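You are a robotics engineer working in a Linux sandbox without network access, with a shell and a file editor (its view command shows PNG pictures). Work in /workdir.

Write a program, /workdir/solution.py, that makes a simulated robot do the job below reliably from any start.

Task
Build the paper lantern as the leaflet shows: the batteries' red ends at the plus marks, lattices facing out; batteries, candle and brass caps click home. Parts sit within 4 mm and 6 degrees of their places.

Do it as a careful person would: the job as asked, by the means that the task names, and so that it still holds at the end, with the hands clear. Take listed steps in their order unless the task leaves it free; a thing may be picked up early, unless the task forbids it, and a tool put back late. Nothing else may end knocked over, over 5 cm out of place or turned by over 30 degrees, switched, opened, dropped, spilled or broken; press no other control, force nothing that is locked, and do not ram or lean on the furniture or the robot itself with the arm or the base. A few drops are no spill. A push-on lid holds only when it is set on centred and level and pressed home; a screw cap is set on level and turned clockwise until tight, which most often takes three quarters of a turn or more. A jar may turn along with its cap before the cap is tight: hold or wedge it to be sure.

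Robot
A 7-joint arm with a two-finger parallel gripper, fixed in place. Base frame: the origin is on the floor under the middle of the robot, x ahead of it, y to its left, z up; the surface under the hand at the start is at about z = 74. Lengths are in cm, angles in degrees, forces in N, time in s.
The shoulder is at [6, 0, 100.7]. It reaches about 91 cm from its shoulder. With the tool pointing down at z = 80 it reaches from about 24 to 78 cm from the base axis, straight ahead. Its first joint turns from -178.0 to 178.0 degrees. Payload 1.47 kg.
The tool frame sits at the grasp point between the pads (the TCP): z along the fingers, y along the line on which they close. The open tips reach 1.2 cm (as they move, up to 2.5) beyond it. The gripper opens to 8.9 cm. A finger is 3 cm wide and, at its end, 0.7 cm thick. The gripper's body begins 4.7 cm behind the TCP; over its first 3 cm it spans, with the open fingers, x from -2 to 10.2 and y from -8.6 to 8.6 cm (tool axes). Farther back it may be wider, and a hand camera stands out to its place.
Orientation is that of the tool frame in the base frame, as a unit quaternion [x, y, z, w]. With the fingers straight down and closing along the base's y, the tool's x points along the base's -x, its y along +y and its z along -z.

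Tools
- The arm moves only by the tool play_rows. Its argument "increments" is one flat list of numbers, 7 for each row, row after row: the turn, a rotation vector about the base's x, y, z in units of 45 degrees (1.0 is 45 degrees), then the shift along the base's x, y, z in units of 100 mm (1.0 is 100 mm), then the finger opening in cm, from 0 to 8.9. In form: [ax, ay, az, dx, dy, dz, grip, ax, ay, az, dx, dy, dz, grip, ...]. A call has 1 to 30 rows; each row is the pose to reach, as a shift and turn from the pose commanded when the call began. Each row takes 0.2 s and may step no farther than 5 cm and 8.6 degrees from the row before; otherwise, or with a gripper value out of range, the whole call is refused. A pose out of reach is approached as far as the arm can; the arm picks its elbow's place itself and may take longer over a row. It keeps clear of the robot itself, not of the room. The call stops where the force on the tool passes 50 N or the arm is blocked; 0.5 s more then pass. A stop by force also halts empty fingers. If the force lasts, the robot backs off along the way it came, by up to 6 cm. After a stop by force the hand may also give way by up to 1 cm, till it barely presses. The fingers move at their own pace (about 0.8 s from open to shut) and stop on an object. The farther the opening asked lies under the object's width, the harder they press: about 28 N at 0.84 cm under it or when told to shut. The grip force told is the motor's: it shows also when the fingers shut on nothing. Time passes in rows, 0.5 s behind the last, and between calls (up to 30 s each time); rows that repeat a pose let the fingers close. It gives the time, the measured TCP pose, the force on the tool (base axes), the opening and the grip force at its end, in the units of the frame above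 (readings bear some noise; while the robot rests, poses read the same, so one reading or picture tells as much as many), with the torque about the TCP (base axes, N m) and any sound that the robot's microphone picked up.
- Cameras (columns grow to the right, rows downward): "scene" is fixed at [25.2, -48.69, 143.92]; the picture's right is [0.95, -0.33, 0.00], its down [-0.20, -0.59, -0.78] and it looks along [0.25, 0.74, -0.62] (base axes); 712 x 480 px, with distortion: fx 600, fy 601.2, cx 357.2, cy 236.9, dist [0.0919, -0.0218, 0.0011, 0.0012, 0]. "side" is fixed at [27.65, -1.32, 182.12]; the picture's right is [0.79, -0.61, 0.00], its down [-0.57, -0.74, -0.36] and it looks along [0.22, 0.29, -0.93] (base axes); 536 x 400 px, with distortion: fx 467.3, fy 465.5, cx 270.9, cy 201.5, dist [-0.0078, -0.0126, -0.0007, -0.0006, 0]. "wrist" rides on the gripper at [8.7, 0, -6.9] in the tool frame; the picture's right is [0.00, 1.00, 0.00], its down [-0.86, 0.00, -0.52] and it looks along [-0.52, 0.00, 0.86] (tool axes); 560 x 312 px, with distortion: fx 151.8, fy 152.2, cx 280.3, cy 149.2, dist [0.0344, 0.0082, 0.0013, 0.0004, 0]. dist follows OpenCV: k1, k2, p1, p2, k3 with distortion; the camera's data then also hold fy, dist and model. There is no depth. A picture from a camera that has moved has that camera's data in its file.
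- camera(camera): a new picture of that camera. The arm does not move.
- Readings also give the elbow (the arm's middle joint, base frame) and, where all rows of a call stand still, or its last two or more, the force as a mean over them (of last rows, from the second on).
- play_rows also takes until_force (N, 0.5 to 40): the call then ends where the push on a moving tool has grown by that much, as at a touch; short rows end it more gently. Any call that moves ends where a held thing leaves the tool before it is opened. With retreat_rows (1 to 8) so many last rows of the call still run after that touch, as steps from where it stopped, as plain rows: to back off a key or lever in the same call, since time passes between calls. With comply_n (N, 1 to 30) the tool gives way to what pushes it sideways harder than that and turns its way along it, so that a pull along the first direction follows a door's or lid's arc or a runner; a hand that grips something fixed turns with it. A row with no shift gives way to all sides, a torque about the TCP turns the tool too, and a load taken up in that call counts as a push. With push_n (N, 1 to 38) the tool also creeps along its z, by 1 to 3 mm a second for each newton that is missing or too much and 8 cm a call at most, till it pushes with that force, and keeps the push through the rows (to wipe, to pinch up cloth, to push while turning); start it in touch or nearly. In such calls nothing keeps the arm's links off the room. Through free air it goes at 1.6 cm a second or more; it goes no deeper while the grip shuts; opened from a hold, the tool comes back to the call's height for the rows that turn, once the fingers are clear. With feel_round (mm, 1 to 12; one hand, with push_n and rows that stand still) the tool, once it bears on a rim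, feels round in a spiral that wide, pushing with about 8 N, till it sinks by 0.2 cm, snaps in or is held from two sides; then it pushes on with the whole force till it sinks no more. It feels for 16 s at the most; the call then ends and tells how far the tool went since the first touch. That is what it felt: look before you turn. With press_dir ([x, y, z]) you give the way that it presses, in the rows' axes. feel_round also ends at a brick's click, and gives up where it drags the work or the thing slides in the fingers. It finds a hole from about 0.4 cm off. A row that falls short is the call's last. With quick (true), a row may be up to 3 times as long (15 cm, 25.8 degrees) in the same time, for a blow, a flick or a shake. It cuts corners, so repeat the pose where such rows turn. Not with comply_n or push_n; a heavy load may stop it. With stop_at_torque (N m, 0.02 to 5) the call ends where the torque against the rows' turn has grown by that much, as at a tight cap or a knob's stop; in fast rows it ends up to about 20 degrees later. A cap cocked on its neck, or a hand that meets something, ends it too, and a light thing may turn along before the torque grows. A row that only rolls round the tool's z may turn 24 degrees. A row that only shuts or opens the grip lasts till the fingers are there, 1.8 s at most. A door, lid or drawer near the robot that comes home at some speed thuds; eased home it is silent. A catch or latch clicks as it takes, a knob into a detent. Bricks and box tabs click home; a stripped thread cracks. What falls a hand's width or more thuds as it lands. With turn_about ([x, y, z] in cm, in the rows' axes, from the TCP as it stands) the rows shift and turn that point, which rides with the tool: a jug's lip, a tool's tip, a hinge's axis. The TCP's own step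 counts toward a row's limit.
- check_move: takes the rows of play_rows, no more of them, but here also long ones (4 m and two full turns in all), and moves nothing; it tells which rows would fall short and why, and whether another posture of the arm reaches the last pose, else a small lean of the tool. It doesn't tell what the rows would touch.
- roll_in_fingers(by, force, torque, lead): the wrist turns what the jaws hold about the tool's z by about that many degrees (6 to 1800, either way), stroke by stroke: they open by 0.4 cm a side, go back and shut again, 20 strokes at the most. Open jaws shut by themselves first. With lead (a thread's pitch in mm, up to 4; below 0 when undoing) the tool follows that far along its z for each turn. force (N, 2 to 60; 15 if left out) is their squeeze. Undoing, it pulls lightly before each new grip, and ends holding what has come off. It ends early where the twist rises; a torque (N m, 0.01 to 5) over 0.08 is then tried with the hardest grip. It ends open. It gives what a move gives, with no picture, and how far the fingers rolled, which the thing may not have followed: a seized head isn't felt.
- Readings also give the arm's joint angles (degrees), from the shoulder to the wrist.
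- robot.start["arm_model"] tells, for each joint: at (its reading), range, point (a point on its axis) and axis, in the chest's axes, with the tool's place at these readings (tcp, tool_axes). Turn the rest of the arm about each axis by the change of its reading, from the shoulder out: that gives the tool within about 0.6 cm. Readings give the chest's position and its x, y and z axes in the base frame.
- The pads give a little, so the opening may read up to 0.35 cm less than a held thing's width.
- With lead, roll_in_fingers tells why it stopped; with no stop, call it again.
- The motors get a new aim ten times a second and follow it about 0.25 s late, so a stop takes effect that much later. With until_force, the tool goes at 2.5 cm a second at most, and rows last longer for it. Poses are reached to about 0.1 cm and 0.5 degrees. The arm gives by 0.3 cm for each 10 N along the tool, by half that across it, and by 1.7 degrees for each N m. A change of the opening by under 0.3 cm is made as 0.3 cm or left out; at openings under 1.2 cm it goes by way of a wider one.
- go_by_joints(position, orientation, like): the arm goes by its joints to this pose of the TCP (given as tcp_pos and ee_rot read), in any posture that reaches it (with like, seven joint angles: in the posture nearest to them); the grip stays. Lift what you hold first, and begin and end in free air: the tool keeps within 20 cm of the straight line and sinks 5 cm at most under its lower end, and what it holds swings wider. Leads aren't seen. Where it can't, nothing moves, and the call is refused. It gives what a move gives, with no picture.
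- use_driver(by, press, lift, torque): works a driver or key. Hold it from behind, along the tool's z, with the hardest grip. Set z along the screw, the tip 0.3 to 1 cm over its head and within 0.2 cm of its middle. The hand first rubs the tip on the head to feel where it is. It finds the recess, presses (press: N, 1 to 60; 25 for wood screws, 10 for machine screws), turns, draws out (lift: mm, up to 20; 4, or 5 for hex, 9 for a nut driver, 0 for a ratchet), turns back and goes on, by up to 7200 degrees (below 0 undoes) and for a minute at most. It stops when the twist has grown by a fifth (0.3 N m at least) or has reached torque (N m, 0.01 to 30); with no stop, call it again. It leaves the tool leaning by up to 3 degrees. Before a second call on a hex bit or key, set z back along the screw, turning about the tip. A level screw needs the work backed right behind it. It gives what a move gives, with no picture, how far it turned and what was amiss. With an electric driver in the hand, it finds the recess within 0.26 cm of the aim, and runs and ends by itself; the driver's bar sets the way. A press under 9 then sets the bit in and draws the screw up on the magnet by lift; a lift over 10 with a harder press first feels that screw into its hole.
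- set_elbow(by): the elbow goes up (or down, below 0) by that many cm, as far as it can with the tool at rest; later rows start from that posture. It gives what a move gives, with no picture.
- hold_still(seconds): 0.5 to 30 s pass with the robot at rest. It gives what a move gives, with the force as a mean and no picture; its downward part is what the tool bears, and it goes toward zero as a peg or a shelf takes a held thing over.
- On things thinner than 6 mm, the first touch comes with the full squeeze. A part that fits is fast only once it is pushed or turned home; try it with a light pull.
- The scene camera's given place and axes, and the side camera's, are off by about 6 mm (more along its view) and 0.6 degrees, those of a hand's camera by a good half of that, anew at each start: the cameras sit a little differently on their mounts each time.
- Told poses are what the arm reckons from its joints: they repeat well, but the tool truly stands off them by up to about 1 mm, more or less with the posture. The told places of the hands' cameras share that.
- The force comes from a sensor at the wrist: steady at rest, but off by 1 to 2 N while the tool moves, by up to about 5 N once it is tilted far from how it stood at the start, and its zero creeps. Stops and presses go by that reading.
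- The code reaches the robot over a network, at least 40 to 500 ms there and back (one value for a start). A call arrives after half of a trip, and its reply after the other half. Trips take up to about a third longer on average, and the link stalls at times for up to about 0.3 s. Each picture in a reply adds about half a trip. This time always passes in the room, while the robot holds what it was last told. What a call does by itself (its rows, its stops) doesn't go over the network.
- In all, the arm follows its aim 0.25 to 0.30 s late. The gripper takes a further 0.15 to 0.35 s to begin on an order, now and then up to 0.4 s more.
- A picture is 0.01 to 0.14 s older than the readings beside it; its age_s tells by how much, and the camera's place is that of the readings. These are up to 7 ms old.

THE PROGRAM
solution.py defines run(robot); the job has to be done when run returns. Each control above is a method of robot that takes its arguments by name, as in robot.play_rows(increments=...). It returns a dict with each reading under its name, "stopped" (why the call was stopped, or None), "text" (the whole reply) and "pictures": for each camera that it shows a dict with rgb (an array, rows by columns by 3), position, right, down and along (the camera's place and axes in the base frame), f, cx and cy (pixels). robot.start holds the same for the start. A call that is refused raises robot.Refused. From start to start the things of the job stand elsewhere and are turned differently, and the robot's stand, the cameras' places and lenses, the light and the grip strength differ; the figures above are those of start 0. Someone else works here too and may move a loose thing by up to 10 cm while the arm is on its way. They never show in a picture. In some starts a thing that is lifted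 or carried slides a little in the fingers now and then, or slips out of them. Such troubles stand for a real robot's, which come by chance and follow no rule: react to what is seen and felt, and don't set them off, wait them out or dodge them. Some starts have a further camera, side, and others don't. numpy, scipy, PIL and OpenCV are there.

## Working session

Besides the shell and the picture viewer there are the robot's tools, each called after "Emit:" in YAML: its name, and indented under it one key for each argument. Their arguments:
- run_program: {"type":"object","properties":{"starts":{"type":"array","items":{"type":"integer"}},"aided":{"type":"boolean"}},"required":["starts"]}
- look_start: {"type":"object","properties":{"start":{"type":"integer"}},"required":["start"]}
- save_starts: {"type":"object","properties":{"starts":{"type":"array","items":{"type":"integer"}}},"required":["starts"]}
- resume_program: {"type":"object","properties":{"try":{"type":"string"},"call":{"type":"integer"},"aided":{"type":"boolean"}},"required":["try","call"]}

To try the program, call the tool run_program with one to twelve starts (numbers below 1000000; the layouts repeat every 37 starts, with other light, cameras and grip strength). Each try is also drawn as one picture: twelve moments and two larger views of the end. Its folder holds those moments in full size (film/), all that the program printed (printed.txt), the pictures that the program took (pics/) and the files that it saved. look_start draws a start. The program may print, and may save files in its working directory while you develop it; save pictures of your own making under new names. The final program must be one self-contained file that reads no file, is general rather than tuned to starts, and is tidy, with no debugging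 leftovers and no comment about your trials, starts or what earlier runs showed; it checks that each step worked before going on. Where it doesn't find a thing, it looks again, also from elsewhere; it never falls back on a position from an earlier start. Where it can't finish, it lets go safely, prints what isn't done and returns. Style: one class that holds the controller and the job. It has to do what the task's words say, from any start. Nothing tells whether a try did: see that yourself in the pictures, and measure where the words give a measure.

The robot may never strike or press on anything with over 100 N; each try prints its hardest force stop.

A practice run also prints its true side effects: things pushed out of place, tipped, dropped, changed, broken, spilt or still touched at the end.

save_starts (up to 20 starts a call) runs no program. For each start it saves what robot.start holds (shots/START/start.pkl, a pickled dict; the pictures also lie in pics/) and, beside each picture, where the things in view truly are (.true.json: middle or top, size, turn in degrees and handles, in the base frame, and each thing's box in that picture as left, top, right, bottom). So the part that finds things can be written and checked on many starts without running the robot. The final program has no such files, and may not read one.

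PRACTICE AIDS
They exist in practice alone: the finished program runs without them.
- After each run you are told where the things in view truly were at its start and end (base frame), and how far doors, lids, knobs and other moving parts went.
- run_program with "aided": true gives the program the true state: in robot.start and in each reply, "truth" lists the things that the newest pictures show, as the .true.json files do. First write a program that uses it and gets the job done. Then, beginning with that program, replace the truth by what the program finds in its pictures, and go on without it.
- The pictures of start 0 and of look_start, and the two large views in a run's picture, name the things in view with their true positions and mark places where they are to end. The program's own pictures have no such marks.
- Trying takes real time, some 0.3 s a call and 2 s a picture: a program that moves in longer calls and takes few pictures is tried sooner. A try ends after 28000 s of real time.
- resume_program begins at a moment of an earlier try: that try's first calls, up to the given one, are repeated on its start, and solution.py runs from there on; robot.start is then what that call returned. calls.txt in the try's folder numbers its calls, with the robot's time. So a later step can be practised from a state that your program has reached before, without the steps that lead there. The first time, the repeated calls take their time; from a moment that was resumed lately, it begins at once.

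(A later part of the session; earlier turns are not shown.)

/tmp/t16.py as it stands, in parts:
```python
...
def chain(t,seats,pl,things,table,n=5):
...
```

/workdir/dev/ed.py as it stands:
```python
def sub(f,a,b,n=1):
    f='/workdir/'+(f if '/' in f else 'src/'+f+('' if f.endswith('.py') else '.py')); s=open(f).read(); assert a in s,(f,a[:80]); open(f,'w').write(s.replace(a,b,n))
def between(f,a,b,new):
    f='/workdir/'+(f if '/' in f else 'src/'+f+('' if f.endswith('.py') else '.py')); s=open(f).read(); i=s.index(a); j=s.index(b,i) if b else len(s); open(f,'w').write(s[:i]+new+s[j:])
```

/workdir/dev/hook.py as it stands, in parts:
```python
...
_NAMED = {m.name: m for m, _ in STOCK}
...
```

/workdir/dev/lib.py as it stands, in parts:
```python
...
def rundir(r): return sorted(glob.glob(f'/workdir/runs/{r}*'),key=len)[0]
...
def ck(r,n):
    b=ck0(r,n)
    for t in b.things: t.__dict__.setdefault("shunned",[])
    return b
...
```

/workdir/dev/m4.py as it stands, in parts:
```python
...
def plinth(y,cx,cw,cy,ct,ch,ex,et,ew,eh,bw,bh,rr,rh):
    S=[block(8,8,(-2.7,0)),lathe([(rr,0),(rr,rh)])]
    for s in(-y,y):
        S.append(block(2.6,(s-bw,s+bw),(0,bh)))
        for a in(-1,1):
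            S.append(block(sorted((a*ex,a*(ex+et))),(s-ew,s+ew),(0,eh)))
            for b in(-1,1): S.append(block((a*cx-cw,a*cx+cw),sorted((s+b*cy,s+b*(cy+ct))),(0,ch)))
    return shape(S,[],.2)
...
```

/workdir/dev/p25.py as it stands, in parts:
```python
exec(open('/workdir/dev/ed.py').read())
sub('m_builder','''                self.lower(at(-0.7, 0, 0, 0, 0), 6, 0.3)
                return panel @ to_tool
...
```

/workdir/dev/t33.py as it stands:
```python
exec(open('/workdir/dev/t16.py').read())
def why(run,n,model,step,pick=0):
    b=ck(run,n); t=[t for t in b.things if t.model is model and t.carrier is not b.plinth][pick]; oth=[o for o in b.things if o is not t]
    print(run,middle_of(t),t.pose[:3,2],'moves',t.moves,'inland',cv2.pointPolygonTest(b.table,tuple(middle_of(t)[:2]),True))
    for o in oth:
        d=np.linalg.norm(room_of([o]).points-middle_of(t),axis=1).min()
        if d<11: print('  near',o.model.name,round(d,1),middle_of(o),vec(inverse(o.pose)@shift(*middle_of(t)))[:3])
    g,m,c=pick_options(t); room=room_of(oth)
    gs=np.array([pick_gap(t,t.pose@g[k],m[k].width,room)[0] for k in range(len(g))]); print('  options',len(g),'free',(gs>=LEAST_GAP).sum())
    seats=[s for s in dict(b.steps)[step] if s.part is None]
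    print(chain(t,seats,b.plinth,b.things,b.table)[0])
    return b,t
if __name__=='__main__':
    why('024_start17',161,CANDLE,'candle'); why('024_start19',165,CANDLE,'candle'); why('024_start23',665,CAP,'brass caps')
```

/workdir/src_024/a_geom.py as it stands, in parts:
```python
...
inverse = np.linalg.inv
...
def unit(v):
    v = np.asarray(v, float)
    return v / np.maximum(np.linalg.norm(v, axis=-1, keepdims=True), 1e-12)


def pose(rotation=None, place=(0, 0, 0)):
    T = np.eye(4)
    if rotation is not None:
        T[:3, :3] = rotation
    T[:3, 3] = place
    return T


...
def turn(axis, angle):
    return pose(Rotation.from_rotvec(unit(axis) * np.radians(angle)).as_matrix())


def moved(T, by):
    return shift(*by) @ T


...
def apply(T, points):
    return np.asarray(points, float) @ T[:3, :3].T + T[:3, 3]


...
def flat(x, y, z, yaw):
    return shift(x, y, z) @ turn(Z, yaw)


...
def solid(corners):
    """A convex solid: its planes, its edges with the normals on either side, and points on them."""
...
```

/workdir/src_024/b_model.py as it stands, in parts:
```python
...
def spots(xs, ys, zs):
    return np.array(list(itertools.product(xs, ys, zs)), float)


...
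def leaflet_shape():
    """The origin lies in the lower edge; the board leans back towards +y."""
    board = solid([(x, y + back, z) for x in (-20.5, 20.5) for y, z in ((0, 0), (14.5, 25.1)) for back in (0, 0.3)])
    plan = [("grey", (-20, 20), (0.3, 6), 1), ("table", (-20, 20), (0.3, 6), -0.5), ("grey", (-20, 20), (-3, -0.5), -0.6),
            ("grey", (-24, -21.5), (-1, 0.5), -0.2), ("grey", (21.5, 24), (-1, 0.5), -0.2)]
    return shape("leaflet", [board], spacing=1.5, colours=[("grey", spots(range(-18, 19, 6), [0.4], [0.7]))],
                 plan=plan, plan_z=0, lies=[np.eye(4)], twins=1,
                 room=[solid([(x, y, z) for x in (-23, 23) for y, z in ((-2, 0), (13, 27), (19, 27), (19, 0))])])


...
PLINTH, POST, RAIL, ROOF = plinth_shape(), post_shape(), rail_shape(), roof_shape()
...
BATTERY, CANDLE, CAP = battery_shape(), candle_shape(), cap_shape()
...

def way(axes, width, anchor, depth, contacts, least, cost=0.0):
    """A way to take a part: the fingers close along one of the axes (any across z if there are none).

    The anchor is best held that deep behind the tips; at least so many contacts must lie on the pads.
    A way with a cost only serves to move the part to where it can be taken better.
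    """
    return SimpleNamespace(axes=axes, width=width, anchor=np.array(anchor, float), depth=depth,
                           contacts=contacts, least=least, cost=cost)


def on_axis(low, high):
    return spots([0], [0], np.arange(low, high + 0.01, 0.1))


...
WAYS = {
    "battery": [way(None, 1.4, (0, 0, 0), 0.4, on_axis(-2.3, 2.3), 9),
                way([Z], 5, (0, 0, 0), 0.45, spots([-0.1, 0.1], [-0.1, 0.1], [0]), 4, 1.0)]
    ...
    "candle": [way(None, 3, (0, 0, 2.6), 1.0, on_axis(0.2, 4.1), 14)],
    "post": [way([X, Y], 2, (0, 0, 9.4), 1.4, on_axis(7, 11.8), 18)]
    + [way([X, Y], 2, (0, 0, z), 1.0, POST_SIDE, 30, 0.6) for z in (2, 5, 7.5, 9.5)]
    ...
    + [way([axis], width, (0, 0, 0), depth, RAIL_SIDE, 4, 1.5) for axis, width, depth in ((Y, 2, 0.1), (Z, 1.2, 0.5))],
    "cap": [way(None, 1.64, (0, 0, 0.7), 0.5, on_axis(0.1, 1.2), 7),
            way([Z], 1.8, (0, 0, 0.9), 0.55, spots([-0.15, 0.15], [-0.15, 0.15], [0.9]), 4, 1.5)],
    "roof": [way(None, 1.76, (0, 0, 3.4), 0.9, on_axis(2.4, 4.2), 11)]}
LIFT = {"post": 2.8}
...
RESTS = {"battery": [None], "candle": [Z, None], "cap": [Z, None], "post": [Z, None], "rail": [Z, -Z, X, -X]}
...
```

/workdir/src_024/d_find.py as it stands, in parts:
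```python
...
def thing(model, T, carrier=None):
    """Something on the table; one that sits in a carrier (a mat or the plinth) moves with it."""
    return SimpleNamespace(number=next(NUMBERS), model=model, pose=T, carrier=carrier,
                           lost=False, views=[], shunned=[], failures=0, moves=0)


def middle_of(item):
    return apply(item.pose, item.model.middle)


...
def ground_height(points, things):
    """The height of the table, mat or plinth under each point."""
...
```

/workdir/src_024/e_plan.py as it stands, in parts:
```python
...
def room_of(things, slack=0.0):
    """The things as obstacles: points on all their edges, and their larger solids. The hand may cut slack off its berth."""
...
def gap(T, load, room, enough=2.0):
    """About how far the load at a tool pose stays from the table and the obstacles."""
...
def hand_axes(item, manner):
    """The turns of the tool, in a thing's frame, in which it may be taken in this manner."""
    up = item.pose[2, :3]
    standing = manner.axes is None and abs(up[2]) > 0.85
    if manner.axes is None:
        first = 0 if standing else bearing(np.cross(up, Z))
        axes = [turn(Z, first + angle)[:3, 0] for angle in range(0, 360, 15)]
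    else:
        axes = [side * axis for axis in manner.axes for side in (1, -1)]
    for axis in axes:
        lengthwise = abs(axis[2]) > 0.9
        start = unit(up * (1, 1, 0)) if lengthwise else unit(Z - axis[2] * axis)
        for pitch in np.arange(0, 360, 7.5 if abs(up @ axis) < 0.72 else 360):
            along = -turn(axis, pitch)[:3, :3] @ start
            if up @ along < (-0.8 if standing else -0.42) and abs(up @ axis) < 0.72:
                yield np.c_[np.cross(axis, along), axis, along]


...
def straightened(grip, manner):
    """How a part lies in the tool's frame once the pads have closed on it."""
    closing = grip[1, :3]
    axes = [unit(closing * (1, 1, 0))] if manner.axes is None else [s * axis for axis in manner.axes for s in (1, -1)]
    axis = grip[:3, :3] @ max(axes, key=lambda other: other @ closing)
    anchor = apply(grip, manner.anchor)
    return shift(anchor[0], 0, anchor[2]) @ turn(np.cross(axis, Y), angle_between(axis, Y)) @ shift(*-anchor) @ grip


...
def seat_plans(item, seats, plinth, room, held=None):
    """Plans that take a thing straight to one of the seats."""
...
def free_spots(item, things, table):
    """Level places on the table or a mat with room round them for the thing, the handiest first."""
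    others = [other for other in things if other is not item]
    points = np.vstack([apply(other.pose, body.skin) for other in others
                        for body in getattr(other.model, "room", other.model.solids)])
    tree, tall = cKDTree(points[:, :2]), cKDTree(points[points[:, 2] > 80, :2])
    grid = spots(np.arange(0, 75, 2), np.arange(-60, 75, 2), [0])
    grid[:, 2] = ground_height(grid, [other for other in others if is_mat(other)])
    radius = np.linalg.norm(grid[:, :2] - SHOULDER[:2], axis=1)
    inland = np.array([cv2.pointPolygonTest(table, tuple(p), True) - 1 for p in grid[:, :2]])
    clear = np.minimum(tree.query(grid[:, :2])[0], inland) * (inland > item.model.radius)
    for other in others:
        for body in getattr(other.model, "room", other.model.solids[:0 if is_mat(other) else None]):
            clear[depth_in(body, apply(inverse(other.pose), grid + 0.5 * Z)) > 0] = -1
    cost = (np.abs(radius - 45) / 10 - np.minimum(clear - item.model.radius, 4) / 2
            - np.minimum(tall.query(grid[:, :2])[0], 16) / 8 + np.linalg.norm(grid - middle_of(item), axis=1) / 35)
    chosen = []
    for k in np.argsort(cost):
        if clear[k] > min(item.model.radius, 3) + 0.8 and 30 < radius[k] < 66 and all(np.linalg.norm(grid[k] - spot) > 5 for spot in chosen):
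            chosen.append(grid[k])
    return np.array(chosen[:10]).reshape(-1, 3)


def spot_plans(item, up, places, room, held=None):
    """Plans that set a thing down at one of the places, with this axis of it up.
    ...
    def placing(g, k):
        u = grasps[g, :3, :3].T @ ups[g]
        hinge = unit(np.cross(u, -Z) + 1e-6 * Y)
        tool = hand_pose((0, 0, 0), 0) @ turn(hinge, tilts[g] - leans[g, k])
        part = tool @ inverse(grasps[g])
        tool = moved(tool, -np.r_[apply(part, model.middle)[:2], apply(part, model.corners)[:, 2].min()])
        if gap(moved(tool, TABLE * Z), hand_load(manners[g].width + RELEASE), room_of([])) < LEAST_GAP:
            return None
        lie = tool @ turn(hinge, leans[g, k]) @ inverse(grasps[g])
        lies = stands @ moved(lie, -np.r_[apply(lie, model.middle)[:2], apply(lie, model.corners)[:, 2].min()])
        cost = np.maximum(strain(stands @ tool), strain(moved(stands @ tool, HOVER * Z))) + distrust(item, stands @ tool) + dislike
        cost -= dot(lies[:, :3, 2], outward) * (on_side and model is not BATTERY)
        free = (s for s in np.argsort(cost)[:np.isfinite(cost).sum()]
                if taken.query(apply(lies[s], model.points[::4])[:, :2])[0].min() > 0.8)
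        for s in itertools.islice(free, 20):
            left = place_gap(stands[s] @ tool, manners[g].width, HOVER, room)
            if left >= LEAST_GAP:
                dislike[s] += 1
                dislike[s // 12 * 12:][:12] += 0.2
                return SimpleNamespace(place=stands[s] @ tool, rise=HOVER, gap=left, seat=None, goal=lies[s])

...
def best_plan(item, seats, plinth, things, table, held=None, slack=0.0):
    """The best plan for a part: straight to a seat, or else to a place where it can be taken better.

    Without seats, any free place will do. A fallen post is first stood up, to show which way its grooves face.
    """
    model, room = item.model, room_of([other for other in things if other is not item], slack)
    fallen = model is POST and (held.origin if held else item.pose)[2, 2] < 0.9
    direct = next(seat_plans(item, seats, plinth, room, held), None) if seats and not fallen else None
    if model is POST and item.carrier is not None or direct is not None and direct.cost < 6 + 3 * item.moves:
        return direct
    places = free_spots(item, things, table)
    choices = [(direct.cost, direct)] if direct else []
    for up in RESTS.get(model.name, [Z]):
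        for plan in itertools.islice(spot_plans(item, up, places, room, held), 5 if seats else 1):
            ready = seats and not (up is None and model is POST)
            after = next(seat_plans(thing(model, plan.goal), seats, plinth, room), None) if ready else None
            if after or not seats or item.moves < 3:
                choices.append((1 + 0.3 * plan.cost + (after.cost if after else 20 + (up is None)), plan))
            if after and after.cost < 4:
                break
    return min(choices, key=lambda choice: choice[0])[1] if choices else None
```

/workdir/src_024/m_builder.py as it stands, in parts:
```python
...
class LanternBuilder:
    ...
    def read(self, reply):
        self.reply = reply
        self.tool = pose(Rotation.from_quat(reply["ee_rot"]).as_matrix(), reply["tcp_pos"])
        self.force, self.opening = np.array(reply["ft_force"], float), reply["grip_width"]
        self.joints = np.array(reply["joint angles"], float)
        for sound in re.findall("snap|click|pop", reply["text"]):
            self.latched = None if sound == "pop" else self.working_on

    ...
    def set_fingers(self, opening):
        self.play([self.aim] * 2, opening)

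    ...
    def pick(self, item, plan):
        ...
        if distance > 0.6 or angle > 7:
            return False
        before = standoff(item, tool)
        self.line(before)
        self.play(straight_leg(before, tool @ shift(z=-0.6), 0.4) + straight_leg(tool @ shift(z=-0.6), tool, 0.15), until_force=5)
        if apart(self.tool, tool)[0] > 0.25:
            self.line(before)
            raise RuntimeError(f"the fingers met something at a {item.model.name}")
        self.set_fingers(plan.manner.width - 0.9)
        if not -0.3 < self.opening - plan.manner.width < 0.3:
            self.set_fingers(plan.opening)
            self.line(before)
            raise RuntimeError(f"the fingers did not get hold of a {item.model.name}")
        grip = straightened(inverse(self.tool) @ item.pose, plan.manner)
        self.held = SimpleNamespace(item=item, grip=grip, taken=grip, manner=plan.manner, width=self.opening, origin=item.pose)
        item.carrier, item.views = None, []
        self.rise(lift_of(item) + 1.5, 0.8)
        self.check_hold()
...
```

```bash
cd /workdir && cat > dev/p26.py <<'E'
exec(open('/workdir/dev/ed.py').read())
# ---- rough grips
between('b_model','def way(','def on_axis','''def way(axes, width, anchor, depth, contacts, least, cost=0.0, slant=0, thinnest=None):
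    """A way to take a part: the fingers close along one of the axes (without axes: across z, or slanted that much).

    The anchor is best held that deep behind the tips; at least so many contacts must lie on the pads.
    A way with a cost only serves to move the part to where it can be taken better; the part may then
    turn between the fingers until it is at its thinnest.
    """
    return SimpleNamespace(axes=axes, width=width, anchor=np.array(anchor, float), depth=depth, contacts=contacts,
                           least=least, cost=cost, slant=slant, thinnest=thinnest or width)


def pinch(axes, width, z, depth, cost, **traits):
    """A way to take a round part by a single point of its axis."""
    return way(axes, width, (0, 0, z), depth, spots([-0.1, 0.1], [-0.1, 0.1], [z]), 4, cost, **traits)


''')
between('b_model','    "battery": [way(None, 1.4','    "post": [','''    "battery": [way(None, 1.4, (0, 0, 0), 0.4, on_axis(-2.3, 2.3), 9), pinch([Z], 5, 0, 0.45, 1.0)]
    + [way(None, 1.4, (0, 0, z), 0.4, on_axis(-2.3, 2.3), 7, 1.5) for z in (-1.5, 1.5)],
    "candle": [way(None, 3, (0, 0, 2.6), 1.0, on_axis(0.2, 4.1), 14), pinch([Z], 6.2, 3.1, 1.0, 3.0, thinnest=5.8)]
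    + [way(None, 3, (0, 0, z), 1.0, on_axis(0.2, 4.1), 8, 2.0) for z in (0.8, 3.6)],
''')
between('b_model','    "cap": [way(None, 1.64','    "roof": [way','''    "cap": [way(None, 1.64, (0, 0, 0.7), 0.5, on_axis(0.1, 1.2), 7), pinch([Z], 1.8, 0.9, 0.55, 1.5)]
    + [pinch(None, 2.05, 0.75, 0.55, 2.5, slant=slant, thinnest=1.64) for slant in (22, 45, 67)],
''')
sub('b_model','''room=[solid([(x, y, z) for x in (-23, 23) for y, z in ((-2, 0), (13, 27), (19, 27), (19, 0))])])''','''room=[solid([(x, y, z) for x in (-22.5, 22.5) for y, z in ((-0.4, 0), (13, 27), (19, 27), (19, 0))])])''')
sub('e_plan','''        axes = [turn(Z, first + angle)[:3, 0] for angle in range(0, 360, 15)]
''','''        slants = {manner.slant, -manner.slant}
        axes = [(turn(Z, first + angle) @ turn(Y, slant))[:3, 0] for slant in slants for angle in range(0, 360, 45 if slant else 15)]
''')
sub('e_plan','''        lengthwise = abs(axis[2]) > 0.9
        start = unit(up * (1, 1, 0)) if lengthwise else unit(Z - axis[2] * axis)
''','''        start = unit(up - (up @ axis) * axis) if manner.slant or abs(axis[2]) > 0.9 else unit(Z - axis[2] * axis)
''')
sub('e_plan','''    closing = grip[1, :3]
''','''    if manner.slant:
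        return grip
    closing = grip[1, :3]
''')
sub('m_builder','''        self.set_fingers(plan.manner.width - 0.9)
        if not -0.3 < self.opening - plan.manner.width < 0.3:''','''        self.set_fingers(plan.manner.thinnest - 0.9)
        if not plan.manner.thinnest - 0.3 < self.opening < plan.manner.width + 0.3:''')
# ---- staging
sub('e_plan','''            - np.minimum(tall.query(grid[:, :2])[0], 16) / 8 + np.linalg.norm(grid - middle_of(item), axis=1) / 35)''','''            - np.minimum(tall.query(grid[:, :2])[0], 16) / 8
            + np.linalg.norm(grid - middle_of(item), axis=1) / (25 if item.model in PANELS else 80))''')
between('e_plan','    choices = [(direct.cost, direct)] if direct else []',None,'''
    def outlook(plan, up):
        """What it will cost to go on from where a plan leaves the part."""
        there = thing(model, plan.goal)
        after = next(seat_plans(there, seats, plinth, room), None) if up is not None or model is not POST else None
        if after is None and up is None and model is not BATTERY:
            after = next(spot_plans(there, Z, places, room), None)
            return 8 + after.cost if after else 31
        return after.cost if after else 30

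    choices = [(direct.cost, direct)] if direct else []
    for up in RESTS.get(model.name, [Z]):
        for plan in itertools.islice(spot_plans(item, up, places, room, held), 6 if seats else 1):
            ahead = outlook(plan, up) if seats else 0
            if ahead < 30 or item.moves < 5:
                choices.append((1 + 0.3 * plan.cost + ahead + 3 * (up is None) * item.moves * (model is not BATTERY), plan))
            if ahead < 4 + 11 * (up is None and model is not BATTERY):
                break
        if choices and min(cost for cost, _ in choices) < 7:
            break
    return min(choices, key=lambda choice: choice[0])[1] if choices else None
''')
sub('e_plan','''                dislike[s // 12 * 12:][:12] += 0.2''','''                dislike[s // 12 * 12:][:12] += 0.4''')
E
python dev/p26.py && cat > dev/t34.py <<'E'
"random drops that roll against things: t34.py SEED N MODELS RUN..."
exec(open('/workdir/dev/t16.py').read())
import re
rng=np.random.default_rng(int(sys.argv[1])); N=int(sys.argv[2])
STEP={'cap':'brass caps','battery':'batteries','candle':'candle','post':'posts','rail':'lower rails','roof':'roof'}
for run in sys.argv[4:]:
  marks=[(int(l.split()[0]),l) for l in open(rundir(run)+'/log.txt') if ' --- ' in l]
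  for name in sys.argv[3].split(','):
    n=[k for k,l in marks if STEP[name] in l][-1]; b=ck(run,n); m=_NAMED[name]
    t=[t for t in b.things if t.model is m and t.carrier is not b.plinth][0]; home=middle_of(t); oth=[o for o in b.things if o is not t]; room=room_of(oth)
    seats=[s for s in dict(b.steps)[STEP[name]] if s.part is None]; k=0; out=[]
    def free(T): return gap(moved(T,0.08*Z),[(m.solids,np.eye(4),0)],room,0.3)>0.03
    while k<N:
        a=rng.random(); p=home*a+b.plinth.pose[:3,3]*(1-a)+rng.normal(size=3)*7
        lies=[L for L in m.lies if abs(L[2,2])<0.1] if name not in('rail','roof') else [m.lies[0]]
        if name=='rail': lies=[m.lies[j] for j in (0,0,3,6)]
        T=flat(*p[:2],ground_height(p,oth)[0],rng.random()*360)@lies[rng.integers(len(lies))]
        if name=='post' and abs(apply(T,m.corners)[:,2].min()-ground_height(p,oth)[0])>0.05: continue
        if not free(T): continue
        d=unit(np.r_[rng.normal(size=2),0]); 
        for _ in range(int(rng.random()*120*(name in('cap','battery','candle')))):
            U=moved(T,0.1*d); q=apply(U,m.middle)
            if ground_height(q,oth)[0]<ground_height(apply(T,m.middle),oth)[0]-.1: 
                U=moved(U,(ground_height(q,oth)[0]-ground_height(apply(T,m.middle),oth)[0])*Z+d*(m.radius+.3))
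            if not free(U): break
            T=U
        if cv2.pointPolygonTest(b.table,tuple(apply(T,m.middle)[:2]),True)<1.5 or np.abs(apply(inverse(b.plinth.pose)@T,m.middle)[:2]).max()<6 and name in('cap','rail','roof'): continue
        t.pose=T; t.moves=0; t.carrier=None; k+=1; at=middle_of(t)
        txt,p=chain(t,seats,b.plinth,b.things,b.table,6)
        if p is None or '[' in txt or txt.count('stage')>2:
            near=[(o.model.name[-6:],round(float(d),1)) for o in oth for d in [np.linalg.norm(room_of([o]).points-at,axis=1).min()] if d<m.radius+3]
            print(' ',run[-7:],txt[:90],at,near,flush=True)
        out.append(p is not None)
    print(run,name,sum(out),'of',N,flush=True)
E
(timeout 560 python dev/t34.py 1 14 cap,candle 024_start24 024_start27 > /tmp/a.txt 2>&1 & timeout 560 python dev/t33.py > /tmp/b.txt 2>&1; timeout 450 python dev/t34.py 2 14 battery,cap 024_start18 024_start22 >> /tmp/b.txt 2>&1; wait; cat /tmp/b.txt /tmp/a.txt | cut -c1-230)
```

```text
024_start17 [ 70.98 -12.49  75.49] [0.49 0.87 0.  ] moves 1 inland 31.35374076504196
  near leaflet 3.0 [ 81.4  -13.98  86.55] [ 1.21 -3.05  1.49]
  options 1970 free 522
cand r66 stage7.8(27/58) seat0.7
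024_start19 [70.11 -4.2  75.52] [ 1.  0. -0.] moves 3 inland 10.783854503895629
  near mat of the posts 8.4 [61.89 21.63 75.4 ] [ 22.8  -14.67   0.72]
  options 1424 free 1257
cand r64 stage0.8 stage6.5(23/58) seat0.6
024_start23 [ 4.31 44.01 74.82] [ 1.   -0.02  0.  ] moves 0 inland 3.156560155254276
  near mat of the panels 1.0 [22.93 50.51 75.1 ] [ -9.26 -17.41   0.02]
  options 621 free 35
cap r44 stage4.9(0/0) stage7.4(7/58) seat1.1
  start18 batt r55 NONE(4s) at[ 43.06 -40.72  75.5 ] z[-0.56  0.83  0.  ] [ 43.06 -40.72  75.5 ] [(' posts', 3.9), ('post', 4.4), ('post', 5.5), ('rail', 4.8), ('rail', 2.3), ('candle', 4.8)]
024_start18 battery 13 of 14
  start18 cap r30 NONE(5s) at[36.35  1.34 77.62] z[-0.93  0.38  0.  ] [35.51  1.68 77.62] [(' panel', 1.9), ('plinth', 0.8), ('attery', 3.9)]
  start18 cap r31 stage7.7(23/0)[6s] stage7.4(8/58) seat1.1 [36.39  7.29 74.82] [('post', 3.9), ('plinth', 2.5)]
  start18 cap r52 stage0.7[6s] stage7.5(8/58) seat1.1 [45.99 33.41 75.62] [('panels', 2.5)]
024_start18 cap 13 of 14
  start22 batt r42 stage1.1 stage0.8 stage0.6 seat2.6 [48.06  0.21 74.7 ] [(' posts', 5.3), ('plinth', 2.3)]
024_start22 battery 14 of 14
  start22 cap r30 stage1.1[6s] stage7.5(7/58) seat1.1 [35.78 -3.39 74.82] []
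  start22 cap r48 NONE(3s) at[53.   -0.26 74.82] z[0.74 0.68 0.  ] [53.67  0.35 74.82] [(' panel', 3.4), ('plinth', 1.3)]
  start22 cap r53 stage0.6[7s] stage7.5(7/58) seat1.1 [ 57.89 -11.71  75.62] []
024_start22 cap 13 of 14
  start24 cap r50 NONE(2s) at[25.71 46.54 74.82] z[-0.29 -0.96  0.  ] [25.45 45.68 74.82] [('post', 2.5), (' panel', 3.3), (' panel', 4.2), ('plinth', 1.3)]
024_start24 cap 13 of 14
024_start24 candle 14 of 14
  start27 cap r52 stage0.8[6s] stage7.3(8/58) seat1.1 [43.28 36.51 75.62] [('panels', 2.6)]
  start27 cap r44 NONE(2s) at[50.44  5.22 74.82] z[-0.98  0.22  0.  ] [49.57  5.42 74.82] [(' panel', 3.3), ('plinth', 1.3)]
024_start27 cap 13 of 14
024_start27 candle 14 of 14
```

```bash
cd /workdir && ls && wc -l src/*
```

```text
build.py
dev
pics
runs
shots
solution.py
src
src_021
src_022
src_024
start0
tl.py
v
   215 src/a_geom.py
   257 src/b_model.py
   198 src/c_fit.py
   242 src/d_find.py
   410 src/e_plan.py
   762 src/m_builder.py
  2084 total
```

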